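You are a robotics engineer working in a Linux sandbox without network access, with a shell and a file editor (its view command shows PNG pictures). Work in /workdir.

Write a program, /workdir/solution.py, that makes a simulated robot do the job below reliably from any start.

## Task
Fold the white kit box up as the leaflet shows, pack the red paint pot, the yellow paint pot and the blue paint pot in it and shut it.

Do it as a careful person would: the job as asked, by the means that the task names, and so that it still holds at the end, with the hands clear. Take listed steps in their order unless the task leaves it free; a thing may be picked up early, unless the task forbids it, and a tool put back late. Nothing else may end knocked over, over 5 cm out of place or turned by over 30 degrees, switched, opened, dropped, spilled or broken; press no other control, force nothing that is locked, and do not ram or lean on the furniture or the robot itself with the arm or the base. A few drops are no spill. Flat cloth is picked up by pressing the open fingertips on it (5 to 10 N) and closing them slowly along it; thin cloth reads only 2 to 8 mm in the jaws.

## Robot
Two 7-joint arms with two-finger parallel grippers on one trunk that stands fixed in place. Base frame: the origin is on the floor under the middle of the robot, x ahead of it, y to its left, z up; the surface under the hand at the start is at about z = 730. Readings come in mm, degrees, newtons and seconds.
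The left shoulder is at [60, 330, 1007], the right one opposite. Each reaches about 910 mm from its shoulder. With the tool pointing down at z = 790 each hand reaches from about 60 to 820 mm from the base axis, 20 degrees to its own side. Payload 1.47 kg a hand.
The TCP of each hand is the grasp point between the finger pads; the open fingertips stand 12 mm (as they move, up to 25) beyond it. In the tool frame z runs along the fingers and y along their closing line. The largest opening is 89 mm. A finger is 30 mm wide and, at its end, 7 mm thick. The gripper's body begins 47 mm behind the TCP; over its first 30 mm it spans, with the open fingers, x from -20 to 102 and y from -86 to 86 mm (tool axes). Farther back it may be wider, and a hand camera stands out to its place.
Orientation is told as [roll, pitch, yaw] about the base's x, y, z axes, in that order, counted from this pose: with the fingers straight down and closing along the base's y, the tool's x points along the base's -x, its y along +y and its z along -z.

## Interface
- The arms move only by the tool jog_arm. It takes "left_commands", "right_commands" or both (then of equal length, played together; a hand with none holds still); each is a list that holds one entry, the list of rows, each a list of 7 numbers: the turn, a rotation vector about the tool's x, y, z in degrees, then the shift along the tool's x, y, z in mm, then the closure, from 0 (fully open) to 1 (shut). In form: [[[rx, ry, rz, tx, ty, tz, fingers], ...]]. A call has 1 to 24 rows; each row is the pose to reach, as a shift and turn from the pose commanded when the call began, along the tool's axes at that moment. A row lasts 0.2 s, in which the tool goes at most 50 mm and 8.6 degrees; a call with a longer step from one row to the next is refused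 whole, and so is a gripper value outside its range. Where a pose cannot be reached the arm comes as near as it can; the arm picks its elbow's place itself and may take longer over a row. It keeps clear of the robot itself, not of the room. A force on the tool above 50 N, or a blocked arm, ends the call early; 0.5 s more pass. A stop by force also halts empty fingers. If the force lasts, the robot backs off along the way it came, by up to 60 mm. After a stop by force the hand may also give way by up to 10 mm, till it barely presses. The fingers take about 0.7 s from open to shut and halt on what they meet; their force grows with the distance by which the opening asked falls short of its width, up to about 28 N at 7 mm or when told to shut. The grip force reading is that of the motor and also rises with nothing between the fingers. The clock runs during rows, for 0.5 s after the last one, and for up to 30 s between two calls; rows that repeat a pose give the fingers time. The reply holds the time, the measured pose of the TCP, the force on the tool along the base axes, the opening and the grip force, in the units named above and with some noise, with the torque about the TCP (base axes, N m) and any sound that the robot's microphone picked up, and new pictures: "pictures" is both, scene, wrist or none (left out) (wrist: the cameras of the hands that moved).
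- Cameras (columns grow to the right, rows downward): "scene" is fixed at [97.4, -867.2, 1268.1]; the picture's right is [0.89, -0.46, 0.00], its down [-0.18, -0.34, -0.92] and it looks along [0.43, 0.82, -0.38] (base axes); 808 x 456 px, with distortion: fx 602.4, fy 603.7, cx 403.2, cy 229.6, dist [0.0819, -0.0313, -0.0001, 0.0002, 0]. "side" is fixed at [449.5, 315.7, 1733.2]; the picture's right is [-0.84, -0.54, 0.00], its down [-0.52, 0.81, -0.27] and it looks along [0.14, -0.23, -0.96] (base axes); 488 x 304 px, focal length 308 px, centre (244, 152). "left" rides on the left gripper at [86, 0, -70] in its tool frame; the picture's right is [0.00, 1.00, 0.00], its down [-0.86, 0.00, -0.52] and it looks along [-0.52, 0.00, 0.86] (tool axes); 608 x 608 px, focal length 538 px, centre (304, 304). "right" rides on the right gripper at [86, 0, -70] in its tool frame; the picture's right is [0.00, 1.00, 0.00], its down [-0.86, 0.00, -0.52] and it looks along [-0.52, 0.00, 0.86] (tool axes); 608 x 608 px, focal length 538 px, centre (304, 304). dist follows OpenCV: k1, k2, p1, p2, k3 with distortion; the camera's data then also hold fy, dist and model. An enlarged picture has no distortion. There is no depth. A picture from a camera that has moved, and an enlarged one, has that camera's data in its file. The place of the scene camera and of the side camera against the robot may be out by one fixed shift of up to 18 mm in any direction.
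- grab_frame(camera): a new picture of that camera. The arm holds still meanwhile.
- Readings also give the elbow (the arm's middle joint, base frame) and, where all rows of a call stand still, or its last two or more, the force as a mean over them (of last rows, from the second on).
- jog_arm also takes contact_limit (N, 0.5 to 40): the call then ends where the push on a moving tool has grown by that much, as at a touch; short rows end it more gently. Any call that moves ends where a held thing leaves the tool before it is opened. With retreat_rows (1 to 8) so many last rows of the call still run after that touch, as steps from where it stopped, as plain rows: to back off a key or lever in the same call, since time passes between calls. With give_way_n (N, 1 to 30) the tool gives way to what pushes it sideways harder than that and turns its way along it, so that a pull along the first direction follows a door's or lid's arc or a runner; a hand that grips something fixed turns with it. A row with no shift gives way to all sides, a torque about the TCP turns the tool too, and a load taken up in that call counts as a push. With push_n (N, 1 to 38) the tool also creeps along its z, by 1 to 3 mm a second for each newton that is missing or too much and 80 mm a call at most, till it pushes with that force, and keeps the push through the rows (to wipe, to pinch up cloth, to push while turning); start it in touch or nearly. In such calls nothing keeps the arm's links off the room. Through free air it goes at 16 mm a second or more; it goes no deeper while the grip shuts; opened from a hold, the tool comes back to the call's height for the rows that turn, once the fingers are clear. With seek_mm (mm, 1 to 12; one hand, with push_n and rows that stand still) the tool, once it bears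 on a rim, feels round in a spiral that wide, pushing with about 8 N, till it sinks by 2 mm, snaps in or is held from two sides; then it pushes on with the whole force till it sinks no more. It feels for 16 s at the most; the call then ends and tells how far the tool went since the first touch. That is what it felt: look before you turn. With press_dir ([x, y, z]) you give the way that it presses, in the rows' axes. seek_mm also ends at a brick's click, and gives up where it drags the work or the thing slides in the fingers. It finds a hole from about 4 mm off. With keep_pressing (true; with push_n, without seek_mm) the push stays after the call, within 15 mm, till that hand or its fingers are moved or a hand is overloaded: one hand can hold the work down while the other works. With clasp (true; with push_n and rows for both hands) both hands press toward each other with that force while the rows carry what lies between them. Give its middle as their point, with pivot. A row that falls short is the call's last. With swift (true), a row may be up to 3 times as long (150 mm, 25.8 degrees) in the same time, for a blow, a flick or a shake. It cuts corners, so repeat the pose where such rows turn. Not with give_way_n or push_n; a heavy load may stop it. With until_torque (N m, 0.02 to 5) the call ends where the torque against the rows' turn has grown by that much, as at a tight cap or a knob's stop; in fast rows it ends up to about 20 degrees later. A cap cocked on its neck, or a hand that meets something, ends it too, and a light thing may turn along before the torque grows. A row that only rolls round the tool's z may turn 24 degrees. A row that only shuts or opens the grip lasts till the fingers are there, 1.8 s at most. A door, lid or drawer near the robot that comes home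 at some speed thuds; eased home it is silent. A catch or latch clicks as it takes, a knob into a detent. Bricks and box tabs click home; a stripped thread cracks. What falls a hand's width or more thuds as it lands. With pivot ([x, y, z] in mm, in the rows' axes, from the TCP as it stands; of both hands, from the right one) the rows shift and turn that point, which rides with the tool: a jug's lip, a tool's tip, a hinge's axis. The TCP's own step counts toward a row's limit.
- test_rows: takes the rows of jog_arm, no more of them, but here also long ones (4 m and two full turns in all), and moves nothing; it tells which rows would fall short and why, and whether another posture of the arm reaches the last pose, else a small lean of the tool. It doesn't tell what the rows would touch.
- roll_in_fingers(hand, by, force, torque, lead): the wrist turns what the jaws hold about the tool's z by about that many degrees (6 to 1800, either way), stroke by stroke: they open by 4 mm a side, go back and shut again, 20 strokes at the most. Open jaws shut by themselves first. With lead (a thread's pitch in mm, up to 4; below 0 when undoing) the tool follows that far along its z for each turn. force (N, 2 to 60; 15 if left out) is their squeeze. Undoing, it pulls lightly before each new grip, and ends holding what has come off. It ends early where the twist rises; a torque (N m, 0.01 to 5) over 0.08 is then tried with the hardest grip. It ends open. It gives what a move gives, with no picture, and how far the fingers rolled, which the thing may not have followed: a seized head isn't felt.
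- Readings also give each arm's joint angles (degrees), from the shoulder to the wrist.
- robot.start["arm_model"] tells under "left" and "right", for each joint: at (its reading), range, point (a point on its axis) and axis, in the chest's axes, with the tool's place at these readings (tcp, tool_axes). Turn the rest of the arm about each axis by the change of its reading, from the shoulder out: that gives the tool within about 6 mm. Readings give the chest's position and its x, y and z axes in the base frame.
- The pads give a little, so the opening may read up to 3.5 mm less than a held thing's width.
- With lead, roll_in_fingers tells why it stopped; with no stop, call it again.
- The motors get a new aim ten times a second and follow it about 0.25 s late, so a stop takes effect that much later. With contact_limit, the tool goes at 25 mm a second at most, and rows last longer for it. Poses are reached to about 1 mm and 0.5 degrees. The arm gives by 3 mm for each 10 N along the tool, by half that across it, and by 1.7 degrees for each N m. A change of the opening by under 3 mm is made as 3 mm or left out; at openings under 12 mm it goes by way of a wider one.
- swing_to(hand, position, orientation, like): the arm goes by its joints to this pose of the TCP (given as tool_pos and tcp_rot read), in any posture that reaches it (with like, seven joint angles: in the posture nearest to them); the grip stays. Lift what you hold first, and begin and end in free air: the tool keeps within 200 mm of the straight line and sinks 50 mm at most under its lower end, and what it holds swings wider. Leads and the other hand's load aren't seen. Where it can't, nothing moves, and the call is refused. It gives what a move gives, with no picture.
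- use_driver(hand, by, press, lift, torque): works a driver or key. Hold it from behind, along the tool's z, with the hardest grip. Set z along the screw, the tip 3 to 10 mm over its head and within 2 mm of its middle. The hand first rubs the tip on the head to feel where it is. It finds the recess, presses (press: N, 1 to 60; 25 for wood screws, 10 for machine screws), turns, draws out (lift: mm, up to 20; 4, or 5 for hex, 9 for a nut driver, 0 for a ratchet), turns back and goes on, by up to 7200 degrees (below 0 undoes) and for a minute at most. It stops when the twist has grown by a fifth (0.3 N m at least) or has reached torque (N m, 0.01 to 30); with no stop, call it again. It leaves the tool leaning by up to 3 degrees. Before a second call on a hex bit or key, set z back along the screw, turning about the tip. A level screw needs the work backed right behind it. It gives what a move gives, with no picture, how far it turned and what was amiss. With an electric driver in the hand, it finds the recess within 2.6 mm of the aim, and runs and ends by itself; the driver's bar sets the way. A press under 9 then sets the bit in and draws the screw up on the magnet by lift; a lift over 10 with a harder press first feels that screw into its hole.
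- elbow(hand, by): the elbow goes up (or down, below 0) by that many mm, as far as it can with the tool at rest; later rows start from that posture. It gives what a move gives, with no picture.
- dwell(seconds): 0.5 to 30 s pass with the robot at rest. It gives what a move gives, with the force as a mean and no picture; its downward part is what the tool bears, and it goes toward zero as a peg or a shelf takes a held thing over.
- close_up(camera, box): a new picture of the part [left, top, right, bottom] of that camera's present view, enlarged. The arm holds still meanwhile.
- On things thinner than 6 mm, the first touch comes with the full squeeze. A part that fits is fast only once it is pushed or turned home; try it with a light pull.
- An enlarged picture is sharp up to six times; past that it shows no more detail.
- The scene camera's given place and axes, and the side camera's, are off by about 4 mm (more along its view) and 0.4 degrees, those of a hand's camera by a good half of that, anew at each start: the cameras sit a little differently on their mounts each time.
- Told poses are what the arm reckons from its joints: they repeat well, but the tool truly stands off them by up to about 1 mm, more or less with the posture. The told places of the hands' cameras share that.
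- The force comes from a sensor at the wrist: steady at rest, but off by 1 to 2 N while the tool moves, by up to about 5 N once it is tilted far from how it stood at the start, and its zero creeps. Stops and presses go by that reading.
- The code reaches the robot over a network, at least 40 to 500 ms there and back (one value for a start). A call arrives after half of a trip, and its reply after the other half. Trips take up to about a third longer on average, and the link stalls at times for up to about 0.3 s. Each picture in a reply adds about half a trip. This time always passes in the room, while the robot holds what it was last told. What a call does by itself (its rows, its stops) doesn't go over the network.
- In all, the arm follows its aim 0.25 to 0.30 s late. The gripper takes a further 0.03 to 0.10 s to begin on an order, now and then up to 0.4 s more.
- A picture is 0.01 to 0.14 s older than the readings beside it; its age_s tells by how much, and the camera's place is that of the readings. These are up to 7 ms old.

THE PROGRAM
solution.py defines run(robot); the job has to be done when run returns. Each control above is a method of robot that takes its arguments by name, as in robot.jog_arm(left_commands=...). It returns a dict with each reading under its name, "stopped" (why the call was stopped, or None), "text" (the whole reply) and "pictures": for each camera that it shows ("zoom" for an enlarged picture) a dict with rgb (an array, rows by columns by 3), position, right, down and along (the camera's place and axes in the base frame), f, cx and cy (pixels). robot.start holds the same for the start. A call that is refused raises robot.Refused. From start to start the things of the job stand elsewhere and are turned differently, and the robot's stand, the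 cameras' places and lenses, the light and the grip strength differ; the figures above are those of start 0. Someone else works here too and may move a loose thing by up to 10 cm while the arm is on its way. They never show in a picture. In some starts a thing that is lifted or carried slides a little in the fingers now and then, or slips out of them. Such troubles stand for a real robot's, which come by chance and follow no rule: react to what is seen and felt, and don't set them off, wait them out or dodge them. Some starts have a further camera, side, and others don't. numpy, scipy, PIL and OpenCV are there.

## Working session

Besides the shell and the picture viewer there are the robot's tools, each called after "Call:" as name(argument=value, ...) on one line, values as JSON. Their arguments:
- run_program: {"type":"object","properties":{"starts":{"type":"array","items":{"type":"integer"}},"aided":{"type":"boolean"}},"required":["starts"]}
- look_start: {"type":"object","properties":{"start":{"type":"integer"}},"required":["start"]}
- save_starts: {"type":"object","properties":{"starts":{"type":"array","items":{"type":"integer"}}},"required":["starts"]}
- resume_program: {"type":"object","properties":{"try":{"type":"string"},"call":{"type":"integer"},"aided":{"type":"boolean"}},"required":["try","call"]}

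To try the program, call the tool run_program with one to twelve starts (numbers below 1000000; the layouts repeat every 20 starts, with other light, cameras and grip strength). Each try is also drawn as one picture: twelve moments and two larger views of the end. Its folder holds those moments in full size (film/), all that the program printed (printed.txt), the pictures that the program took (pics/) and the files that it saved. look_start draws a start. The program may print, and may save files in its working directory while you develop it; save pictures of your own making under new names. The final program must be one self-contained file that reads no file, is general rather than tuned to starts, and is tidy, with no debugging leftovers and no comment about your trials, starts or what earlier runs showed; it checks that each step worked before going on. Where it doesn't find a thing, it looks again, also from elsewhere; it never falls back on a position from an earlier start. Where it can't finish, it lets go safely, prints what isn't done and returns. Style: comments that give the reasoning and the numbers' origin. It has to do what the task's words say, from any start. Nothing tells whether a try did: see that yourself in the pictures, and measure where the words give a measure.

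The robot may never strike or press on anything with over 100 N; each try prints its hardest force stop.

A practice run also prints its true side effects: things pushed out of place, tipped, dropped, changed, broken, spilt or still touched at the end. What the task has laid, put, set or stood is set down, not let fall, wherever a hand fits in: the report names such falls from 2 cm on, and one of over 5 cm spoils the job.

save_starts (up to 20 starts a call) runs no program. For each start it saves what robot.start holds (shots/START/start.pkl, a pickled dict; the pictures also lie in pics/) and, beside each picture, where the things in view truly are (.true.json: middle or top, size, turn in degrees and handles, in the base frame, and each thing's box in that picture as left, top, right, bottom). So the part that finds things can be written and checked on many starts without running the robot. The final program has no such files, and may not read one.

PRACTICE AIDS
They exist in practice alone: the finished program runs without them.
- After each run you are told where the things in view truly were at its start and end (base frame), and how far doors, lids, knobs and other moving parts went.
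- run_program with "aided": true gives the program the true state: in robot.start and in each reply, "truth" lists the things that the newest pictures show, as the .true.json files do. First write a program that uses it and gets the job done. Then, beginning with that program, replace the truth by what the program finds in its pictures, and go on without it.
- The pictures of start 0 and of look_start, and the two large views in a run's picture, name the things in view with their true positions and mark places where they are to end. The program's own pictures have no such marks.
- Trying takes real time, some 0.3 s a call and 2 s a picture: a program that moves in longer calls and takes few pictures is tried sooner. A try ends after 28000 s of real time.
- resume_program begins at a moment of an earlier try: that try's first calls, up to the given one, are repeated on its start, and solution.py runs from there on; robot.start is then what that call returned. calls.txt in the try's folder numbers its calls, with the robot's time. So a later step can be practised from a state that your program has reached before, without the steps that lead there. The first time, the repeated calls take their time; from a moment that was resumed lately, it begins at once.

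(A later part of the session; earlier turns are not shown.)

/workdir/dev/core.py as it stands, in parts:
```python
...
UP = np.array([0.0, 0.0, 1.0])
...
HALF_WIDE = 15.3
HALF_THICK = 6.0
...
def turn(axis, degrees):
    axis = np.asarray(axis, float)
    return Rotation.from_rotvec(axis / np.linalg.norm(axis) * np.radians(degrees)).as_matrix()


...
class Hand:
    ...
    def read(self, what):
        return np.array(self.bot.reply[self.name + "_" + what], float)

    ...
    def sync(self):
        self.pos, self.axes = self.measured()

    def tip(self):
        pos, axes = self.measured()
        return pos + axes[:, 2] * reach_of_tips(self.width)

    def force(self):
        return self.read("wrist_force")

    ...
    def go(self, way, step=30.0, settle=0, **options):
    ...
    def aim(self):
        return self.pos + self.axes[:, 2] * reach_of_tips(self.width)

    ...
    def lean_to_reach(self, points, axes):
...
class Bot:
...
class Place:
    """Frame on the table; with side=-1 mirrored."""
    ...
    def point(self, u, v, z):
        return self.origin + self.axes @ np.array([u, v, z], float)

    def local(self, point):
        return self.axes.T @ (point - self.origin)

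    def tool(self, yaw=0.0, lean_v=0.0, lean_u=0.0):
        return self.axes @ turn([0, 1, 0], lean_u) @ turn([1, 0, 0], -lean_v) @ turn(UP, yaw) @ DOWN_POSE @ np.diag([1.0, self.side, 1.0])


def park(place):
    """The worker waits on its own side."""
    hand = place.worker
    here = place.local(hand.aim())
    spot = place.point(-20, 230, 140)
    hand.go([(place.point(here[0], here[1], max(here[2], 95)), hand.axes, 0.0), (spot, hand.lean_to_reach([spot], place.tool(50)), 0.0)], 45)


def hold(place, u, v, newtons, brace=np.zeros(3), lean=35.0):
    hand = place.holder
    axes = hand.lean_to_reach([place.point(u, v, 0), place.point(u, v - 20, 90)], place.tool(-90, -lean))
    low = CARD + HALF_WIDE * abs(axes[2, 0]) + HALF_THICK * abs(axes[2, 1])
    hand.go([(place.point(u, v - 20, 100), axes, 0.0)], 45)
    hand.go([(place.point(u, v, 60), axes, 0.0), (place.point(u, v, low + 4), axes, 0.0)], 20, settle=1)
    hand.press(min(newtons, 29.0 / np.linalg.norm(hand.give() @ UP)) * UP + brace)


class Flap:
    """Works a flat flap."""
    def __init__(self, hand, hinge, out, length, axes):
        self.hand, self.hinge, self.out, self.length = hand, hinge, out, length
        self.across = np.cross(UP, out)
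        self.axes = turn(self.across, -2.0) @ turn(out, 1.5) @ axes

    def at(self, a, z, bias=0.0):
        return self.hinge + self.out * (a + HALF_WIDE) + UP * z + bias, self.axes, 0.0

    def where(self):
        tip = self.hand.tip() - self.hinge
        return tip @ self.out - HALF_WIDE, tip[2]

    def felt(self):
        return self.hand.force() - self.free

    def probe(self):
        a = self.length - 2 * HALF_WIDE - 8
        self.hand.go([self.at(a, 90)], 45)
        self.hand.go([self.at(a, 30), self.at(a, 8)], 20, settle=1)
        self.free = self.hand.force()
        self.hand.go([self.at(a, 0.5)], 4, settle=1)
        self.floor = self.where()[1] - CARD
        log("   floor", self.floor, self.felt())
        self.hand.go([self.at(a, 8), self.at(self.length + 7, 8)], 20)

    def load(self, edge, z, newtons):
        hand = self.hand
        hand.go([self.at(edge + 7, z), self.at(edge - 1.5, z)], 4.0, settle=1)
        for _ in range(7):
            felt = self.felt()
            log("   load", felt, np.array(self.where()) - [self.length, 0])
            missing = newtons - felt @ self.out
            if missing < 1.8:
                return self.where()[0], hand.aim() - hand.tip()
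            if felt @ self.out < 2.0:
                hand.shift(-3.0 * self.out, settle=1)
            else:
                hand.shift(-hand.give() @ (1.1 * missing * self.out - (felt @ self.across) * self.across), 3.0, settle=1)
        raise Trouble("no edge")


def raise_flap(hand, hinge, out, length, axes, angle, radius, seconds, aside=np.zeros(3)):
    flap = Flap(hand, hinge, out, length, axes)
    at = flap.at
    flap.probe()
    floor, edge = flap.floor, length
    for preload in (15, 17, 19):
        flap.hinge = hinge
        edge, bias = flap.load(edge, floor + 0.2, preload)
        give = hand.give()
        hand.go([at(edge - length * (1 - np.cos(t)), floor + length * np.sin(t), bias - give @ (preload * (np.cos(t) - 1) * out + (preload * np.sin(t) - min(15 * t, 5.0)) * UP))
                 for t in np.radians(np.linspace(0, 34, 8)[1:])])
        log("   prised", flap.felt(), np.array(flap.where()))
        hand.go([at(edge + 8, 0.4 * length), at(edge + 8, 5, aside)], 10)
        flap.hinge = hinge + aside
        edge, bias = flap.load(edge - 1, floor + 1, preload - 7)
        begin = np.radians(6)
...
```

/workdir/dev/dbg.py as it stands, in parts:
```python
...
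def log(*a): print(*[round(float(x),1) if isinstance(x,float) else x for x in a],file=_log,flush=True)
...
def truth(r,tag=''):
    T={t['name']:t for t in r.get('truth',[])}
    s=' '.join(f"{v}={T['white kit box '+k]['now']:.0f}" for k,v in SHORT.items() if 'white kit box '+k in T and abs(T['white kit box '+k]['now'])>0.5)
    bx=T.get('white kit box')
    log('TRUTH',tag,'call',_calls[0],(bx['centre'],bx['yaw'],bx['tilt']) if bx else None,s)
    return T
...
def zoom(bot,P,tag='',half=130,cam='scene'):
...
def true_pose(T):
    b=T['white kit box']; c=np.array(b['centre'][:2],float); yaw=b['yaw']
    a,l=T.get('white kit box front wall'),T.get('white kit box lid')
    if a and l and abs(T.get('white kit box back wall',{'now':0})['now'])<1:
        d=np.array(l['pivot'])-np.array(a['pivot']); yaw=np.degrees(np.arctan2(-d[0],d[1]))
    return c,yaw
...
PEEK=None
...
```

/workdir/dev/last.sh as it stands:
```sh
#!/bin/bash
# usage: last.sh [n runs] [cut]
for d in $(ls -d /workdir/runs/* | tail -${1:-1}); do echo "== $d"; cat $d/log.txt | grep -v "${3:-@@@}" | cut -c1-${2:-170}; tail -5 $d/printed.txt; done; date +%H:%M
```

View /workdir/dev/v.png

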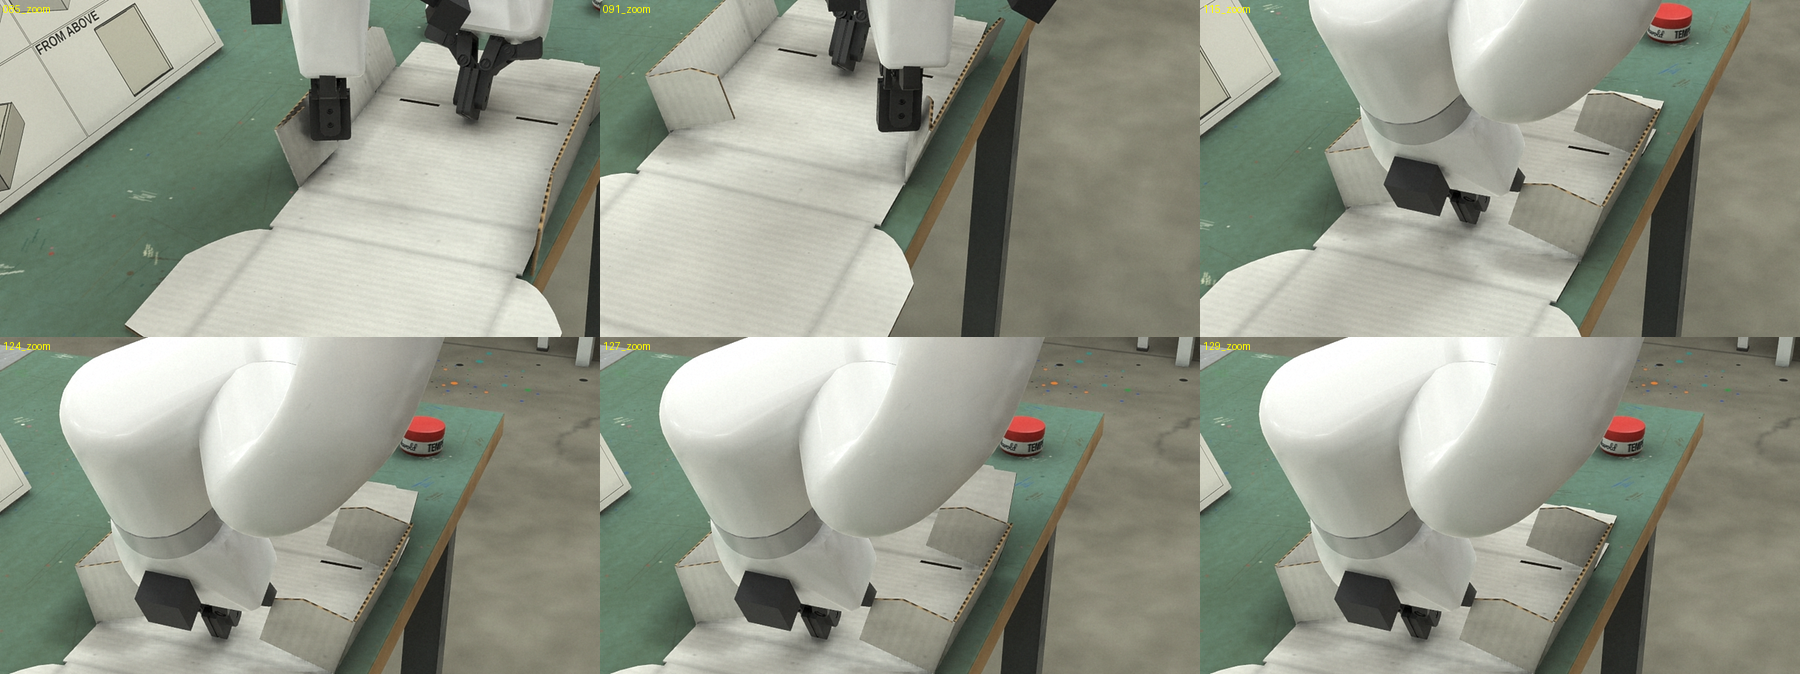

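```bash
cd /workdir
python - <<'EOF'
import re
s=open('/workdir/dev/core.py').read()
s=s.replace('''def park(place):
    """The worker waits on its own side."""
    hand = place.worker
    here = place.local(hand.aim())
    spot = place.point(-20, 230, 140)
    hand.go([(place.point(here[0], here[1], max(here[2], 95)), hand.axes, 0.0), (spot, hand.lean_to_reach([spot], place.tool(50)), 0.0)], 45)
''','''def park(place, yaw=100.0):
    """The worker waits on its own side."""
    hand = place.worker
    here = place.local(hand.aim())
    spot = place.point(-20, 230, 140)
    hand.go([(place.point(here[0], here[1], max(here[2], 95)), hand.axes, hand.width), (spot, hand.lean_to_reach([spot], place.tool(yaw)), 0.0)], 45)
''')
s=s.replace("place.tool(-90, -lean))","place.tool(-180, -lean, -2))")
s=s.replace("def hold(place, u, v, newtons, brace=np.zeros(3), lean=35.0)","def hold(place, u, v, newtons, brace=np.zeros(3), lean=30.0)")
s=s.replace('''        self.axes = turn(self.across, -2.0) @ turn(out, 1.5) @ axes
''','''        self.axes = turn(self.across, -1.2) @ turn(out, 1.2) @ axes
        self.nose = HALF_WIDE if abs(axes[:, 0] @ out) > 0.7 else HALF_THICK
''')
s=s.replace("self.out * (a + HALF_WIDE) + UP","self.out * (a + self.nose) + UP").replace("tip @ self.out - HALF_WIDE, tip[2]","tip @ self.out - self.nose, tip[2]").replace("a = self.length - 2 * HALF_WIDE - 8","a = self.length - 2 * self.nose - 8")
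open('/workdir/dev/core.py','w').write(s)
EOF
cat > dev/e.py <<'EOF'
def chain(a,b):
    t=np.radians([a,a+b/2,a+b]); L=np.array([53.1,7.0,51.4])
    return L@np.cos(t)+1.35*np.sin(t[2]), 1.35+L@np.sin(t)-1.35*np.cos(t[2])
def nudge(place, sign):
    hand=place.worker
    axes=hand.lean_to_reach([place.point(sign*140,20,30)],place.tool(180))
    out=sign*place.axes[:,0]
    corners=np.array([(x*HALF_WIDE,y*HALF_THICK,-h) for x in (1,-1) for y in (1,-1) for h in (0,16)])@axes.T
    touch=place.point(sign*97.0,20,38)-out*(corners@out).min()
    hand.go([(touch+30*out+55*UP,axes,0.0),(touch+30*out,axes,0.0)],40)
    hand.go([(touch,axes,0.0)],8,settle=1)
    log('   nudge',hand.force())
    hand.go([(touch+15*out,axes,0.0),(touch+15*out+55*UP,axes,0.0)],25)
def run(robot):
    global PEEK
    bot=Bot(robot)
    c,yaw=true_pose(truth(robot.start))
    P=Place(bot,c,yaw,-1)
    peek=lambda tag='peek': zoom(bot,P.point(0,130,40),tag,cam='side',half=70)
    try:
        h=P.holder
        h.shift(h.give()@(15*UP)+8*UP,5); h.shift(90*UP); h.sync()
        hold(P,0,-50,30,-4*P.axes[:,1])
        for sign in (1,-1): nudge(P,sign)
        peek('nudged')
        hand=P.worker
        flap=Flap(hand,P.point(0,86.5,0),P.axes[:,1],111.5,P.tool(180))
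        at=flap.at
        flap.probe()
        peek('probed')
        edge,bias=flap.load(111.5,flap.floor+0.2,8.0)
        shift=edge-111.5
        give=hand.give()
        def on(a,b,fx,fz):
            x,z=chain(a,b)
            return at(shift+x,flap.floor+z,-give@(fx*flap.out-fz*UP))
        hand.go([on(1.5,3,8,1),on(3,6,8,1),on(7,13,7.5,0),on(11,21,7,-0.7),on(14,29,6.5,-1.4)],8,settle=1)
        log('   lift',flap.felt(),np.array(flap.where())); peek()
        hand.go([on(14,38,8,-2.5),on(13,48,10,-4)],5,settle=1)
        log('   lift',flap.felt(),np.array(flap.where())); peek()
        hand.go([on(10,35,3,0),on(5,20,0,0),at(125,20)],8,settle=1)
        peek('rest')
    except Trouble as e:
        log('TROUBLE',e)
EOF
cat dev/dbg.py dev/core.py dev/e.py > solution.py
```

```text
(no output)
```

Call:
resume_program(try="021_start6", call=90, aided=true)

```text
start 6: the program ran to its end; ended at 231 s after 27 calls; force stops 0; side effects: kit box is still touched; kit box inner is still touched; picture: runs/022_start6/film.png
truly, at the start (base frame, mm): white kit box middle [645.0, 262.0, 731.0], turned -5.0 degrees; red paint pot middle [518.0, -146.0, 744.0], turned -106.0 degrees; white kit box inside top [645.0, 264.0, 733.0], turned -5.0 degrees; yellow paint pot middle [766.0, 5.0, 744.0], turned 95.0 degrees; blue paint pot middle [657.0, -31.0, 744.0], turned 48.0 degrees; white kit box left side middle [522.0, 273.0, 731.0], turned to 0.0 degrees (shut 90.0, open 0.0); white kit box left front ear middle [513.0, 161.0, 731.0], turned to -0.0 degrees (shut 90.0, open 0.0); white kit box inner wall middle [630.0, 90.0, 731.0], turned to -0.0 degrees (shut 90.0, open 0.0); white kit box left back ear middle [533.0, 385.0, 731.0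], turned to 0.0 degrees (shut 90.0, open 0.0); white kit box wall top middle [632.0, 120.0, 731.0], turned to -0.0 degrees (shut 90.0, open 0.0); white kit box front wall middle [635.0, 149.0, 731.0], turned to -0.0 degrees (shut 90.0, open 0.0); white kit box left lid wing middle [553.0, 496.0, 731.0], turned to 0.0 degrees (shut 90.0, open 0.0)
truly, at the end (base frame, mm): white kit box middle [574.0, 211.0, 731.0], turned 0.0 degrees; red paint pot middle [518.0, -146.0, 744.0], turned -106.0 degrees; white kit box inside top [574.0, 213.0, 733.0], turned 0.0 degrees; yellow paint pot middle [766.0, 5.0, 744.0], turned 95.0 degrees; blue paint pot middle [657.0, -31.0, 744.0], turned 48.0 degrees; white kit box inner wall middle [573.0, 39.0, 731.0], turned to 0.0 degrees (shut 90.0, open 0.0); white kit box wall top middle [573.0, 68.0, 731.0], turned to -0.0 degrees (shut 90.0, open 0.0); white kit box back wall middle [574.0, 324.0, 732.0], turned to 0.3 degrees (shut 90.0, open 0.0); white kit box front wall middle [573.0, 98.0, 731.0], turned to -0.0 degrees (shut 90.0, open 0.0); white kit box left back ear middle [505.0, 295.0, 760.0], turned to 89.1 degrees (shut 90.0, open 0.0); white kit box right back ear middle [644.0, 293.0, 761.0], turned to 92.3 degrees (shut 90.0, open 0.0); white kit box left side middle [475.0, 212.0, 758.0], turned to 85.0 degrees (shut 90.0, open 0.0); white kit box right side middle [673.0, 211.0, 758.0], turned to 83.9 degrees (shut 90.0, open 0.0); white kit box right front ear middle [644.0, 128.0, 761.0], turned to 90.8 degrees (shut 90.0, open 0.0); white kit box left front ear middle [504.0, 131.0, 760.0], turned to 95.3 degrees (shut 90.0, open 0.0); white kit box lid middle [575.0, 432.0, 732.0], turned to -0.3 degrees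 (shut 90.0, open 0.0)
truly, parts that move: white kit box left side turns from 90 (shut) to 0 (open) degrees: 0 at the start, 0 to 143 on the way, 85 at the end; white kit box left front ear turns from 90 (shut) to 0 (open) degrees: -0 at the start, -18.9 to 166.8 on the way, 95.3 at the end; white kit box inner wall turns from 90 (shut) to 0 (open) degrees: -0 at the start, -0 to -0 on the way, 0 at the end; white kit box left back ear turns from 90 (shut) to 0 (open) degrees: 0 at the start, -18.9 to 166.1 on the way, 89.1 at the end; white kit box wall top turns from 90 (shut) to 0 (open) degrees: -0 at the start, -0 to -0 on the way, -0 at the end; white kit box front wall turns from 90 (shut) to 0 (open) degrees: -0 at the start, -0 to 1 on the way, -0 at the end; white kit box left lid wing turns from 90 (shut) to 0 (open) degrees: 0 at the start, 0 to 0.1 on the way, 0.1 at the end; white kit box right front ear turns from 90 (shut) to 0 (open) degrees: -0 at the start, -13.6 to 159.7 on the way, 90.8 at the end
```

```bash
cd /workdir; dev/last.sh
```

```text
== /workdir/runs/022_start6
TRUTH  call 0 ([575.0, 212.0, 731.0], 0.0, 0) LS=74 RS=72 LBE=89 LFE=95 RBE=92 RFE=91
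   lean 0.0
   press [-0.4  0.1  1.9]
   press [ 0.8  4.  27.3]
   lean 36.0
   nudge [5.7 0.1 0.9]
   lean 0.0
   nudge [-1.3 -0.2 -0.5]
TRUTH nudged call 14 ([574.0, 211.0, 731.0], 0.0, 0) LS=85 RS=84 LBE=89 LFE=95 RBE=92 RFE=91
   floor 0.4 [-0.7 -0.2  2.8]
TRUTH probed call 19 ([574.0, 211.0, 731.0], 0.0, 0) LS=85 RS=84 LBE=89 LFE=95 RBE=92 RFE=91
   load [ 0.5 -0.9  1.2] [-0.2  1.7]
   load [ 0.7 -1.7  2.6] [-2.7  2.8]
   load [ 0.1 -2.3  3.5] [-5.8  2.7]
   load [ 0.3 -0.9  1.7] [-11.1   2.8]
   load [ 1.1 -0.2  1.6] [-14.4   3. ]
   load [ 0.8 -1.4  2.1] [-17.2   2.9]
   load [ 0.3 -1.5  2.1] [-19.3   2.9]
TROUBLE no edge
15:30
```

```bash
cd /workdir
cat > dev/e.py <<'EOF'
def chain(a,b):
    t=np.radians([a,a+b/2,a+b]); L=np.array([53.1,7.0,51.4])
    return L@np.cos(t)+1.35*np.sin(t[2]), 1.35+L@np.sin(t)-1.35*np.cos(t[2])
def nudge(place, sign):
    hand=place.worker
    axes=hand.lean_to_reach([place.point(sign*140,-20,30)],place.tool(180))
    out=sign*place.axes[:,0]
    corners=np.array([(x*HALF_WIDE,y*HALF_THICK,-h) for x in (1,-1) for y in (1,-1) for h in (0,16)])@axes.T
    touch=place.point(sign*97.0,40,38)-out*(corners@out).min()
    hand.go([(touch+30*out+55*UP,axes,0.0),(touch+30*out,axes,0.0)],40)
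    hand.go([(touch,axes,0.0)],8,settle=1)
    log('   nudge',hand.force())
    hand.go([(touch+15*out,axes,0.0),(touch+15*out+55*UP,axes,0.0)],25)
class PadFlap(Flap):
    def __init__(self, hand, hinge, out, length, axes):
        self.hand, self.hinge, self.out, self.length = hand, hinge, out, length
        self.across = np.cross(UP, out)
        self.axes = turn(self.across, 3.0) @ turn(out, 0.6) @ axes
        self.W=80.0
        y=self.axes[:,1]; self.pad=y*np.sign(y@out)*self.W/2
        self.nose=3.5
    def at(self,a,z,bias=0.0):
        return self.hinge+self.out*a+UP*z-self.pad+bias,self.axes,self.W
    def where(self):
        tip=self.hand.tip()+self.pad-self.hinge
        return tip@self.out,tip[2]
def run(robot):
    global PEEK
    bot=Bot(robot)
    c,yaw=true_pose(truth(robot.start))
    P=Place(bot,c,yaw,-1)
    peek=lambda tag='peek': zoom(bot,P.point(0,130,40),tag,cam='side',half=70)
    try:
        h=P.holder
        h.shift(h.give()@(15*UP)+8*UP,5); h.shift(90*UP); h.sync()
        hold(P,0,-50,30,-4*P.axes[:,1])
        for sign in (1,-1): nudge(P,sign)
        hand=P.worker
        flap=PadFlap(hand,P.point(0,86.5,0),P.axes[:,1],111.5,P.tool(180))
        at=flap.at
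        flap.probe()
        peek('probed')
        edge,bias=flap.load(111.5,flap.floor+0.0,8.0)
        shift=edge-111.5
        give=hand.give()
        def on(a,b,fx,fz):
            x,z=chain(a,b)
            return at(shift+x,flap.floor+z,-give@(fx*flap.out-fz*UP))
        hand.go([on(1.5,3,8,1),on(3,6,8,1),on(7,13,7.5,0),on(11,21,7,-0.7),on(14,29,6.5,-1.4)],8,settle=1)
        log('   lift',flap.felt(),np.array(flap.where())); peek()
        hand.go([on(14,38,8,-2.5),on(13,48,10,-4)],5,settle=1)
        log('   lift',flap.felt(),np.array(flap.where())); peek()
        hand.go([on(10,35,3,0),on(5,20,0,0),at(125,20)],8,settle=1)
        peek('rest')
    except Trouble as e:
        log('TROUBLE',e)
EOF
cat dev/dbg.py dev/core.py dev/e.py > solution.py
```

```text
(no output)
```

Call:
resume_program(try="021_start6", call=90, aided=true)

```text
start 6: the program ran to its end; ended at 231 s after 26 calls; force stops 0; side effects: kit box is still touched; picture: runs/023_start6/film.png
truly, at the start (base frame, mm): white kit box middle [645.0, 262.0, 731.0], turned -5.0 degrees; red paint pot middle [518.0, -146.0, 744.0], turned -106.0 degrees; white kit box inside top [645.0, 264.0, 733.0], turned -5.0 degrees; yellow paint pot middle [766.0, 5.0, 744.0], turned 95.0 degrees; blue paint pot middle [657.0, -31.0, 744.0], turned 48.0 degrees; white kit box left side middle [522.0, 273.0, 731.0], turned to 0.0 degrees (shut 90.0, open 0.0); white kit box left front ear middle [513.0, 161.0, 731.0], turned to -0.0 degrees (shut 90.0, open 0.0); white kit box inner wall middle [630.0, 90.0, 731.0], turned to -0.0 degrees (shut 90.0, open 0.0); white kit box left back ear middle [533.0, 385.0, 731.0], turned to 0.0 degrees (shut 90.0, open 0.0);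 white kit box wall top middle [632.0, 120.0, 731.0], turned to -0.0 degrees (shut 90.0, open 0.0); white kit box front wall middle [635.0, 149.0, 731.0], turned to -0.0 degrees (shut 90.0, open 0.0); white kit box left lid wing middle [553.0, 496.0, 731.0], turned to 0.0 degrees (shut 90.0, open 0.0)
truly, at the end (base frame, mm): white kit box middle [574.0, 211.0, 731.0], turned 0.0 degrees; red paint pot middle [518.0, -146.0, 744.0], turned -106.0 degrees; white kit box inside top [574.0, 213.0, 733.0], turned 0.0 degrees; yellow paint pot middle [766.0, 5.0, 744.0], turned 95.0 degrees; blue paint pot middle [657.0, -31.0, 744.0], turned 48.0 degrees; white kit box inner wall middle [573.0, 39.0, 732.0], turned to -1.1 degrees (shut 90.0, open 0.0); white kit box wall top middle [573.0, 68.0, 733.0], turned to -1.2 degrees (shut 90.0, open 0.0); white kit box back wall middle [574.0, 324.0, 732.0], turned to 0.3 degrees (shut 90.0, open 0.0); white kit box front wall middle [573.0, 98.0, 732.0], turned to 1.2 degrees (shut 90.0, open 0.0); white kit box left back ear middle [505.0, 295.0, 760.0], turned to 89.1 degrees (shut 90.0, open 0.0); white kit box right back ear middle [644.0, 293.0, 761.0], turned to 92.3 degrees (shut 90.0, open 0.0); white kit box right front ear middle [643.0, 128.0, 761.0], turned to 90.8 degrees (shut 90.0, open 0.0); white kit box left side middle [475.0, 212.0, 758.0], turned to 85.0 degrees (shut 90.0, open 0.0); white kit box left front ear middle [503.0, 131.0, 760.0], turned to 95.3 degrees (shut 90.0, open 0.0); white kit box right side middle [673.0, 211.0, 758.0], turned to 83.9 degrees (shut 90.0, open 0.0); white kit box lid middle [575.0, 432.0, 732.0], turned to -0.3 degrees (shut 90.0, open 0.0)
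truly, parts that move: white kit box left side turns from 90 (shut) to 0 (open) degrees: 0 at the start, 0 to 91.4 on the way, 85 at the end; white kit box left front ear turns from 90 (shut) to 0 (open) degrees: -0 at the start, -0 to 95.4 on the way, 95.3 at the end; white kit box inner wall turns from 90 (shut) to 0 (open) degrees: -0 at the start, -1.2 to -0 on the way, -1.1 at the end; white kit box left back ear turns from 90 (shut) to 0 (open) degrees: 0 at the start, 0 to 89.2 on the way, 89.1 at the end; white kit box wall top turns from 90 (shut) to 0 (open) degrees: -0 at the start, -1.2 to 0.1 on the way, -1.2 at the end; white kit box front wall turns from 90 (shut) to 0 (open) degrees: -0 at the start, -0 to 1.2 on the way, 1.2 at the end; white kit box left lid wing turns from 90 (shut) to 0 (open) degrees: 0 at the start, 0 to 0.1 on the way, 0.1 at the end; white kit box back wall turns from 90 (shut) to 0 (open) degrees: 0.1 at the start, 0 to 0.3 on the way, 0.3 at the end
```

```bash
cd /workdir; dev/last.sh
```

```text
== /workdir/runs/023_start6
TRUTH  call 0 ([575.0, 212.0, 731.0], 0.0, 0) LS=74 RS=72 LBE=89 LFE=95 RBE=92 RFE=91
   lean 0.0
   press [-0.3  0.3  2.3]
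   press [ 1.6  2.5 26.9]
   lean 40.0
   nudge [6.7 0.8 1.7]
   lean 0.0
   nudge [-1.5 -0.5 -0.5]
   floor -0.3 [-0.6 -0.3  2.5]
TRUTH probed call 18 ([574.0, 211.0, 731.0], 0.0, 0) LS=85 RS=84 LBE=89 LFE=95 RBE=92 RFE=91
   load [-0.5 -2.5 -0.1] [-0.1 -0. ]
   load [-0.3 -6.8 -0.1] [-0.9  0.2]
   lift [ 0.1 -0.1 -0.1] [91.5 51.8]
TRUTH peek call 22 ([574.0, 211.0, 731.0], 0.0, 0) LS=85 RS=84 LBE=89 LFE=95 RBE=92 RFE=91 FW=1 WT=-1 IW=-1
   lift [ 0.3 -0.2 -0.2] [76.8 60.6]
TRUTH peek call 24 ([574.0, 211.0, 731.0], 0.0, 0) LS=85 RS=84 LBE=89 LFE=95 RBE=92 RFE=91 FW=1 WT=-1 IW=-1
TRUTH rest call 26 ([574.0, 211.0, 731.0], 0.0, 0) LS=85 RS=84 LBE=89 LFE=95 RBE=92 RFE=91 FW=1 WT=-1 IW=-1
15:32
```

```bash
cd /workdir
python - <<'EOF'
s=open('/workdir/dev/e.py').read()
i=s.index("        edge,bias=flap.load(111.5")
s=s[:i]+'''        edge,bias=flap.load(111.5,flap.floor+0.0,10.0)
        give=hand.give()
        pre=flap.felt()@flap.out
        def on(b,f):
            x,z=chain(0,b); t=np.radians(b-min(b/3,17))
            return at(edge-111.5+x,flap.floor+z,bias-give@((f*np.cos(t)-pre)*flap.out+f*np.sin(t)*UP))
        for part in ([(3,11),(8,13),(14,15),(20,16)],[(27,17),(34,18),(41,18)],[(48,18),(55,18),(62,18)]):
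            hand.go([on(*p) for p in part],8,settle=1)
            log('   lift',flap.felt(),np.array(flap.where())); peek()
        hand.go([on(55,6),at(100,42),at(125,42)],8,settle=1)
        peek('rest')
    except Trouble as e:
        log('TROUBLE',e)
'''
open('/workdir/dev/e.py','w').write(s)
EOF
cat dev/dbg.py dev/core.py dev/e.py > solution.py
```

```text
(no output)
```

Call:
resume_program(try="021_start6", call=90, aided=true)

```text
start 6: the program ran to its end; ended at 230 s after 28 calls; force stops 0; side effects: kit box is still touched; picture: runs/024_start6/film.png
truly, at the start (base frame, mm): white kit box middle [645.0, 262.0, 731.0], turned -5.0 degrees; red paint pot middle [518.0, -146.0, 744.0], turned -106.0 degrees; white kit box inside top [645.0, 264.0, 733.0], turned -5.0 degrees; yellow paint pot middle [766.0, 5.0, 744.0], turned 95.0 degrees; blue paint pot middle [657.0, -31.0, 744.0], turned 48.0 degrees; white kit box left side middle [522.0, 273.0, 731.0], turned to 0.0 degrees (shut 90.0, open 0.0); white kit box left front ear middle [513.0, 161.0, 731.0], turned to -0.0 degrees (shut 90.0, open 0.0); white kit box inner wall middle [630.0, 90.0, 731.0], turned to -0.0 degrees (shut 90.0, open 0.0); white kit box left back ear middle [533.0, 385.0, 731.0], turned to 0.0 degrees (shut 90.0, open 0.0); white kit box wall top middle [632.0, 120.0, 731.0], turned to -0.0 degrees (shut 90.0, open 0.0); white kit box front wall middle [635.0, 149.0, 731.0], turned to -0.0 degrees (shut 90.0, open 0.0); white kit box left lid wing middle [553.0, 496.0, 731.0], turned to 0.0 degrees (shut 90.0, open 0.0)
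truly, at the end (base frame, mm): white kit box middle [574.0, 212.0, 731.0], turned 0.0 degrees; red paint pot middle [518.0, -146.0, 744.0], turned -106.0 degrees; white kit box inside top [574.0, 213.0, 733.0], turned 0.0 degrees; yellow paint pot middle [766.0, 5.0, 744.0], turned 95.0 degrees; blue paint pot middle [657.0, -31.0, 744.0], turned 48.0 degrees; white kit box inner wall middle [572.0, 41.0, 743.0], turned to 14.0 degrees (shut 90.0, open 0.0); white kit box back wall middle [574.0, 325.0, 732.0], turned to 0.2 degrees (shut 90.0, open 0.0); white kit box wall top middle [573.0, 68.0, 732.0], turned to 7.7 degrees (shut 90.0, open 0.0); white kit box left back ear middle [505.0, 296.0, 760.0], turned to 89.1 degrees (shut 90.0, open 0.0); white kit box right back ear middle [644.0, 293.0, 761.0], turned to 92.3 degrees (shut 90.0, open 0.0); white kit box front wall middle [573.0, 98.0, 732.0], turned to 0.5 degrees (shut 90.0, open 0.0); white kit box left side middle [475.0, 212.0, 758.0], turned to 85.0 degrees (shut 90.0, open 0.0); white kit box right front ear middle [643.0, 128.0, 761.0], turned to 90.8 degrees (shut 90.0, open 0.0); white kit box right side middle [673.0, 211.0, 758.0], turned to 83.9 degrees (shut 90.0, open 0.0); white kit box left front ear middle [503.0, 132.0, 760.0], turned to 95.4 degrees (shut 90.0, open 0.0); white kit box lid middle [575.0, 433.0, 732.0], turned to -0.2 degrees (shut 90.0, open 0.0)
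truly, parts that move: white kit box left side turns from 90 (shut) to 0 (open) degrees: 0 at the start, 0 to 91.4 on the way, 85 at the end; white kit box left front ear turns from 90 (shut) to 0 (open) degrees: -0 at the start, -0 to 95.4 on the way, 95.4 at the end; white kit box inner wall turns from 90 (shut) to 0 (open) degrees: -0 at the start, -0 to 37 on the way, 14 at the end; white kit box left back ear turns from 90 (shut) to 0 (open) degrees: 0 at the start, 0 to 89.2 on the way, 89.1 at the end; white kit box wall top turns from 90 (shut) to 0 (open) degrees: -0 at the start, -0 to 24.9 on the way, 7.7 at the end; white kit box front wall turns from 90 (shut) to 0 (open) degrees: -0 at the start, -0.1 to 1.8 on the way, 0.5 at the end; white kit box left lid wing turns from 90 (shut) to 0 (open) degrees: 0 at the start, 0 to 0.1 on the way, 0.1 at the end; white kit box back wall turns from 90 (shut) to 0 (open) degrees: 0.1 at the start, 0 to 0.2 on the way, 0.2 at the end
```

```bash
cd /workdir; dev/last.sh
```

```text
== /workdir/runs/024_start6
TRUTH  call 0 ([575.0, 212.0, 731.0], 0.0, 0) LS=74 RS=72 LBE=89 LFE=95 RBE=92 RFE=91
   lean 0.0
   press [-0.3  0.3  2.3]
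   press [ 1.6  2.5 26.9]
   lean 40.0
   nudge [6.7 0.8 1.7]
   lean 0.0
   nudge [-1.5 -0.5 -0.5]
   floor -0.3 [-0.6 -0.3  2.5]
TRUTH probed call 18 ([574.0, 211.0, 731.0], 0.0, 0) LS=85 RS=84 LBE=89 LFE=95 RBE=92 RFE=91
   load [-0.5 -2.5 -0.1] [-0.1 -0. ]
   load [ 0.2 -8.5  0. ] [-1.1  0.3]
   lift [  1.  -12.3   2. ] [106.5  18.3]
TRUTH peek call 22 ([574.0, 211.0, 731.0], 0.0, 0) LS=85 RS=84 LBE=89 LFE=95 RBE=92 RFE=91 FW=2 WT=9 IW=9
   lift [  2.3 -10.4   4. ] [96.  34.7]
TRUTH peek call 24 ([574.0, 212.0, 731.0], 0.0, 0) LS=85 RS=84 LBE=89 LFE=95 RBE=92 RFE=91 WT=22 IW=20
   lift [ 3.1 -7.8  6.7] [81.7 46.5]
TRUTH peek call 26 ([574.0, 212.0, 731.0], 0.0, 0) LS=85 RS=84 LBE=89 LFE=95 RBE=92 RFE=91 WT=25 IW=37
TRUTH rest call 28 ([574.0, 212.0, 731.0], 0.0, 0) LS=85 RS=84 LBE=89 LFE=95 RBE=92 RFE=91 WT=8 IW=14
15:35
```

```bash
cd /workdir
python - <<'EOF'
s=open('/workdir/dev/e.py').read()
i=s.index("        for part in ([(3,11)")
s=s[:i]+'''        hand.go([on(*p) for p in [(3,11),(8,13),(14,15),(20,16),(27,17),(34,17),(41,17),(48,16),(55,15),(62,15)]],8,settle=1)
        log('   lift',flap.felt(),np.array(flap.where()))
        hand.go([on(55,6),at(100,42),at(125,42)],12)
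        peek('rest')
        hinge=flap.hinge+flap.out*(edge-111.5+0.8)+UP*flap.floor
        def pose(a,z,lean,W):
            axes=P.tool(180,lean)
            return hinge+flap.out*(a+W/2*np.cos(np.radians(lean)))+UP*(z-W/2*np.sin(np.radians(lean))),axes,W
        hand.go([pose(128,60,37,0),pose(128,6,37,0)],20,settle=1)
        flap.free=hand.force()
        for part in ([(106,6,37,0),(92,16,37,0),(78,32,37,0)],[(62,50,37,0),(42,66,37,0)],[(20,78,37,0),(0,84,37,0)],[(-18,84,37,20),(-32,76,37,40)],[(-40,66,37,55),(-43,56,37,56)],
                     [(-43,47,30,51),(-39,38,21,44)],[(-33,30,12,36),(-26,24,4,28)],[(-18,22,0,20)],[(-9,22,0,10)],[(-4,22,0,0)]):
            hand.go([pose(*p) for p in part],10,settle=2)
            log('   roll',part[-1],flap.felt(),hand.read('width'),hand.read('finger_force')); peek()
        hand.go([pose(-4,14,0,0)],3,settle=2)
        log('   down',flap.felt(),hand.read('width'),hand.read('finger_force')); peek()
        hand.go([pose(-18,22,0,30)],10,settle=3)
        peek('open')
    except Trouble as e:
        log('TROUBLE',e)
'''
open('/workdir/dev/e.py','w').write(s)
EOF
cat dev/dbg.py dev/core.py dev/e.py > solution.py
```

```text
(no output)
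```

Call:
resume_program(try="021_start6", call=90, aided=true)

```text
start 6: the program ran to its end; ended at 232 s after 26 calls; force stops 0; side effects: kit box is still touched; kit box inner is still touched; picture: runs/025_start6/film.png
truly, at the start (base frame, mm): white kit box middle [645.0, 262.0, 731.0], turned -5.0 degrees; red paint pot middle [518.0, -146.0, 744.0], turned -106.0 degrees; white kit box inside top [645.0, 264.0, 733.0], turned -5.0 degrees; yellow paint pot middle [766.0, 5.0, 744.0], turned 95.0 degrees; blue paint pot middle [657.0, -31.0, 744.0], turned 48.0 degrees; white kit box left side middle [522.0, 273.0, 731.0], turned to 0.0 degrees (shut 90.0, open 0.0); white kit box left front ear middle [513.0, 161.0, 731.0], turned to -0.0 degrees (shut 90.0, open 0.0); white kit box inner wall middle [630.0, 90.0, 731.0], turned to -0.0 degrees (shut 90.0, open 0.0); white kit box left back ear middle [533.0, 385.0, 731.0], turned to 0.0 degrees (shut 90.0, open 0.0); white kit box wall top middle [632.0, 120.0, 731.0], turned to -0.0 degrees (shut 90.0, open 0.0); white kit box front wall middle [635.0, 149.0, 731.0], turned to -0.0 degrees (shut 90.0, open 0.0); white kit box left lid wing middle [553.0, 496.0, 731.0], turned to 0.0 degrees (shut 90.0, open 0.0)
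truly, at the end (base frame, mm): white kit box middle [574.0, 211.0, 731.0], turned 0.0 degrees; red paint pot middle [518.0, -146.0, 744.0], turned -106.0 degrees; white kit box inside top [574.0, 213.0, 733.0], turned 0.0 degrees; yellow paint pot middle [766.0, 5.0, 744.0], turned 95.0 degrees; blue paint pot middle [657.0, -31.0, 744.0], turned 48.0 degrees; white kit box wall top middle [573.0, 68.0, 731.0], turned to -0.0 degrees (shut 90.0, open 0.0); white kit box front wall middle [573.0, 98.0, 731.0], turned to -0.0 degrees (shut 90.0, open 0.0); white kit box inner wall middle [573.0, 39.0, 731.0], turned to 0.0 degrees (shut 90.0, open 0.0); white kit box back wall middle [574.0, 324.0, 731.0], turned to 0.2 degrees (shut 90.0, open 0.0); white kit box left back ear middle [505.0, 295.0, 760.0], turned to 89.1 degrees (shut 90.0, open 0.0); white kit box right back ear middle [644.0, 293.0, 761.0], turned to 92.3 degrees (shut 90.0, open 0.0); white kit box left front ear middle [504.0, 131.0, 760.0], turned to 95.3 degrees (shut 90.0, open 0.0); white kit box right front ear middle [644.0, 128.0, 761.0], turned to 90.8 degrees (shut 90.0, open 0.0); white kit box left side middle [475.0, 212.0, 758.0], turned to 85.0 degrees (shut 90.0, open 0.0); white kit box right side middle [673.0, 211.0, 758.0], turned to 83.9 degrees (shut 90.0, open 0.0); white kit box lid middle [575.0, 432.0, 732.0], turned to -0.2 degrees (shut 90.0, open 0.0)
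truly, parts that move: white kit box left side turns from 90 (shut) to 0 (open) degrees: 0 at the start, 0 to 91.7 on the way, 85 at the end; white kit box left front ear turns from 90 (shut) to 0 (open) degrees: -0 at the start, -0 to 95.4 on the way, 95.3 at the end; white kit box inner wall turns from 90 (shut) to 0 (open) degrees: -0 at the start, -0 to -0 on the way, 0 at the end; white kit box left back ear turns from 90 (shut) to 0 (open) degrees: 0 at the start, 0 to 89.2 on the way, 89.1 at the end; white kit box wall top turns from 90 (shut) to 0 (open) degrees: -0 at the start, -0 to -0 on the way, -0 at the end; white kit box front wall turns from 90 (shut) to 0 (open) degrees: -0 at the start, -0 to 0.1 on the way, -0 at the end; white kit box left lid wing turns from 90 (shut) to 0 (open) degrees: 0 at the start, 0 to 0.1 on the way, 0.1 at the end; white kit box back wall turns from 90 (shut) to 0 (open) degrees: 0.1 at the start, 0 to 0.2 on the way, 0.2 at the end
```

```bash
cd /workdir; dev/last.sh
```

```text
== /workdir/runs/025_start6
TRUTH  call 0 ([575.0, 212.0, 731.0], 0.0, 0) LS=74 RS=72 LBE=89 LFE=95 RBE=92 RFE=91
   lean 0.0
   press [-0.3  0.3  2.3]
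   press [ 1.6  2.5 26.9]
   lean 40.0
   nudge [6.4 0.4 1.8]
   lean 0.0
   nudge [-1.4 -0.9 -0.4]
   floor -0.2 [-1.  -0.2  2.7]
TRUTH probed call 18 ([574.0, 211.0, 731.0], 0.0, 0) LS=85 RS=84 LBE=89 LFE=95 RBE=92 RFE=91
   load [-0.4 -0.5  1.8] [-0.8  1.5]
   load [-0.6 -2.1  3. ] [-2.1  2. ]
   load [ 0.8 -1.3  2.2] [-9.9  2.7]
   load [ 0.7 -1.5  2.2] [-12.5   2.3]
   load [-0.3 -1.4  2.6] [-15.7   2.4]
   load [-0.1 -0.7  2.5] [-19.3   2.4]
   load [ 0.6 -1.4  2.2] [-21.8   2.5]
TROUBLE no edge
15:38
```

```bash
cd /workdir; cp dev/e.py dev/e_front.py
python - <<'EOF'
s=open('/workdir/dev/e.py').read()
i=s.index("        for sign in (1,-1): nudge")
s=s[:i]+'''        hand=P.worker
        for kind in ('pad','in','out'):
            if kind=='pad': flap=PadFlap(hand,P.point(0,86.5,0),P.axes[:,1],111.5,P.tool(180))
            else:
                flap=Flap(hand,P.point(0,86.5,0),P.axes[:,1],111.5,P.tool(90))
                if kind=='out': flap.axes=turn(flap.across,2.4)@flap.axes
            at=flap.at
            flap.probe()
            for dz in (0.5,-0.5,-2.0):
                for du in (-12,-4,4,12):
                    flap.hinge=P.point(du,86.5,0)
                    hand.go([at(118,4),at(118,flap.floor+dz),at(106.5,flap.floor+dz)],4.0,settle=1)
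                    log(kind,dz,du,flap.felt(),np.array(flap.where())-[111.5,flap.floor])
            hand.go([at(120,4),at(120,50)],15)
    except Trouble as e:
        log('TROUBLE',e)
'''
open('/workdir/dev/e.py','w').write(s)
EOF
cat dev/dbg.py dev/core.py dev/e.py > solution.py
```

```text
(no output)
```

Call:
resume_program(try="021_start6", call=90, aided=true)

```text
start 6: the program ran to its end; ended at 323 s after 57 calls; force stops 0; side effects: kit box is still touched; picture: runs/026_start6/film.png
truly, at the start (base frame, mm): white kit box middle [645.0, 262.0, 731.0], turned -5.0 degrees; red paint pot middle [518.0, -146.0, 744.0], turned -106.0 degrees; white kit box inside top [645.0, 264.0, 733.0], turned -5.0 degrees; yellow paint pot middle [766.0, 5.0, 744.0], turned 95.0 degrees; blue paint pot middle [657.0, -31.0, 744.0], turned 48.0 degrees; white kit box left side middle [522.0, 273.0, 731.0], turned to 0.0 degrees (shut 90.0, open 0.0); white kit box left front ear middle [513.0, 161.0, 731.0], turned to -0.0 degrees (shut 90.0, open 0.0); white kit box inner wall middle [630.0, 90.0, 731.0], turned to -0.0 degrees (shut 90.0, open 0.0); white kit box left back ear middle [533.0, 385.0, 731.0], turned to 0.0 degrees (shut 90.0, open 0.0); white kit box wall top middle [632.0, 120.0, 731.0], turned to -0.0 degrees (shut 90.0, open 0.0); white kit box front wall middle [635.0, 149.0, 731.0], turned to -0.0 degrees (shut 90.0, open 0.0); white kit box left lid wing middle [553.0, 496.0, 731.0], turned to 0.0 degrees (shut 90.0, open 0.0)
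truly, at the end (base frame, mm): white kit box middle [574.0, 211.0, 731.0], turned 0.0 degrees; red paint pot middle [518.0, -146.0, 744.0], turned -106.0 degrees; white kit box inside top [574.0, 213.0, 733.0], turned 0.0 degrees; yellow paint pot middle [766.0, 5.0, 744.0], turned 95.0 degrees; blue paint pot middle [657.0, -31.0, 744.0], turned 48.0 degrees; white kit box back wall middle [574.0, 324.0, 732.0], turned to 0.2 degrees (shut 90.0, open 0.0); white kit box left back ear middle [498.0, 295.0, 765.0], turned to 89.1 degrees (shut 90.0, open 0.0); white kit box right back ear middle [651.0, 293.0, 766.0], turned to 92.2 degrees (shut 90.0, open 0.0); white kit box inner wall middle [574.0, 39.0, 732.0], turned to 0.0 degrees (shut 90.0, open 0.0); white kit box wall top middle [574.0, 68.0, 732.0], turned to -0.0 degrees (shut 90.0, open 0.0); white kit box left side middle [470.0, 211.0, 757.0], turned to 73.8 degrees (shut 90.0, open 0.0); white kit box right side middle [679.0, 211.0, 757.0], turned to 72.0 degrees (shut 90.0, open 0.0); white kit box front wall middle [574.0, 98.0, 732.0], turned to 0.0 degrees (shut 90.0, open 0.0); white kit box right front ear middle [651.0, 128.0, 766.0], turned to 90.7 degrees (shut 90.0, open 0.0); white kit box left front ear middle [498.0, 131.0, 765.0], turned to 95.3 degrees (shut 90.0, open 0.0); white kit box lid middle [574.0, 432.0, 732.0], turned to -0.3 degrees (shut 90.0, open 0.0)
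truly, parts that move: white kit box left side turns from 90 (shut) to 0 (open) degrees: 0 at the start, 0 to 73.8 on the way, 73.8 at the end; white kit box left front ear turns from 90 (shut) to 0 (open) degrees: -0 at the start, -0 to 95.4 on the way, 95.3 at the end; white kit box inner wall turns from 90 (shut) to 0 (open) degrees: -0 at the start, -0 to 0.1 on the way, 0 at the end; white kit box left back ear turns from 90 (shut) to 0 (open) degrees: 0 at the start, 0 to 89.2 on the way, 89.1 at the end; white kit box wall top turns from 90 (shut) to 0 (open) degrees: -0 at the start, -0.1 to -0 on the way, -0 at the end; white kit box front wall turns from 90 (shut) to 0 (open) degrees: -0 at the start, -0 to 0.3 on the way, 0 at the end; white kit box left lid wing turns from 90 (shut) to 0 (open) degrees: 0 at the start, 0 to 0 on the way, 0 at the end; white kit box back wall turns from 90 (shut) to 0 (open) degrees: 0.1 at the start, 0 to 0.2 on the way, 0.2 at the end
```

```bash
cd /workdir; dev/last.sh
```

```text
== /workdir/runs/026_start6
TRUTH  call 0 ([575.0, 212.0, 731.0], 0.0, 0) LS=74 RS=72 LBE=89 LFE=95 RBE=92 RFE=91
   lean 0.0
   press [-0.8  0.3  3.5]
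   press [ 0.4  4.1 27.2]
   floor -0.3 [-1.5 -0.7  3.1]
pad 0.5 -12 [ 0.3 -0.5  2.7] [-3.4  2.7]
pad 0.5 -4 [-1.5 -4.3  0.9] [-0.7 -0.1]
pad 0.5 4 [-1.5 -4.2  0.1] [-0.5 -0.1]
pad 0.5 12 [-0.4 -3.9  0.7] [-0.6  0.1]
pad -0.5 -12 [ 0.1 -3.9  1.9] [-0.7 -0.2]
pad -0.5 -4 [-0.5 -4.1  2. ] [-0.5 -0.1]
pad -0.5 4 [-0.9 -4.8  2.2] [-0.6 -0.4]
pad -0.5 12 [-0.5 -4.1  2.1] [-0.7 -0.2]
pad -2.0 -12 [-0.2 -4.   3.5] [-0.7 -0. ]
pad -2.0 -4 [-0.3 -4.   3.5] [-0.7 -0.4]
pad -2.0 4 [-0.8 -4.   3.7] [-0.8 -0.3]
pad -2.0 12 [-0.8 -4.   3.6] [-0.6 -0.4]
   floor 0.1 [-0.8 -0.7  3. ]
in 0.5 -12 [-1.  -4.1  1.3] [0.1 0.3]
in 0.5 -4 [-1.6 -5.1  1.7] [0.1 0.3]
in 0.5 4 [-0.9 -4.3  0.6] [-0.   0.6]
in 0.5 12 [-2.7 -4.8  2.1] [-0.2  0.1]
in -0.5 -12 [-1.3 -4.9  3.5] [-0.2  0. ]
in -0.5 -4 [-1.5 -5.   3.2] [0.1 0. ]
in -0.5 4 [-1.5 -4.8  3. ] [0.1 0. ]
in -0.5 12 [-1.2 -4.8  3.3] [-0.2  0. ]
in -2.0 -12 [-2.2 -5.4  5.3] [0. 0.]
in -2.0 -4 [-1.5 -6.   5.1] [-0.  -0.2]
in -2.0 4 [-2.1 -6.   4.8] [0.1 0.1]
in -2.0 12 [-1.4 -5.8  5.3] [0.3 0.1]
   floor 0.2 [-0.2 -0.4  2.9]
out 0.5 -12 [-1.7 -4.9  1.2] [-0.   0.4]
out 0.5 -4 [-1.8 -4.9  1.4] [-0.  -0.2]
out 0.5 4 [ 0.  -4.   0.8] [-0.  -0.1]
out 0.5 12 [-0.7 -4.2  0.5] [0.1 0.3]
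out -0.5 -12 [-0.9 -4.5  2.6] [-0.1 -0.2]
out -0.5 -4 [-1.2 -5.2  3.3] [-0.   0.1]
out -0.5 4 [-1.6 -5.1  3. ] [-0.1 -0.4]
out -0.5 12 [-1.7 -5.   2.5] [ 0.  -0.2]
out -2.0 -12 [-0.9 -5.8  4.7] [ 0.3 -0.2]
out -2.0 -4 [-0.9 -5.4  4.5] [ 0.1 -0.1]
out -2.0 4 [-1.3 -5.7  6.2] [ 0.1 -0. ]
out -2.0 12 [ 0.  -5.5  4. ] [-0.  -0.2]
15:43
```

```bash
cd /workdir
python - <<'EOF'
s=open('/workdir/dev/core.py').read()
s=s.replace('''        hand.go([self.at(edge + 7, z), self.at(edge - 1.5, z)], 4.0, settle=1)
''','''        hand.go([self.at(edge + 7, z)], 4.0, settle=1)
        z -= max(0.0, self.where()[1] - z - 0.8)
        hand.go([self.at(edge + 7, z), self.at(edge - 1.5, z)], 4.0, settle=1)
''')
s=s.replace("flap.load(edge, floor + 0.2, preload)","flap.load(edge, floor - 0.6, preload)")
open('/workdir/dev/core.py','w').write(s)
s=open('/workdir/dev/e_front.py').read()
s=s.replace("flap.load(111.5,flap.floor+0.0,10.0)","flap.load(111.5,flap.floor-0.6,10.0)")
open('/workdir/dev/e.py','w').write(s)
EOF
cat dev/dbg.py dev/core.py dev/e.py > solution.py
```

```text
(no output)
```

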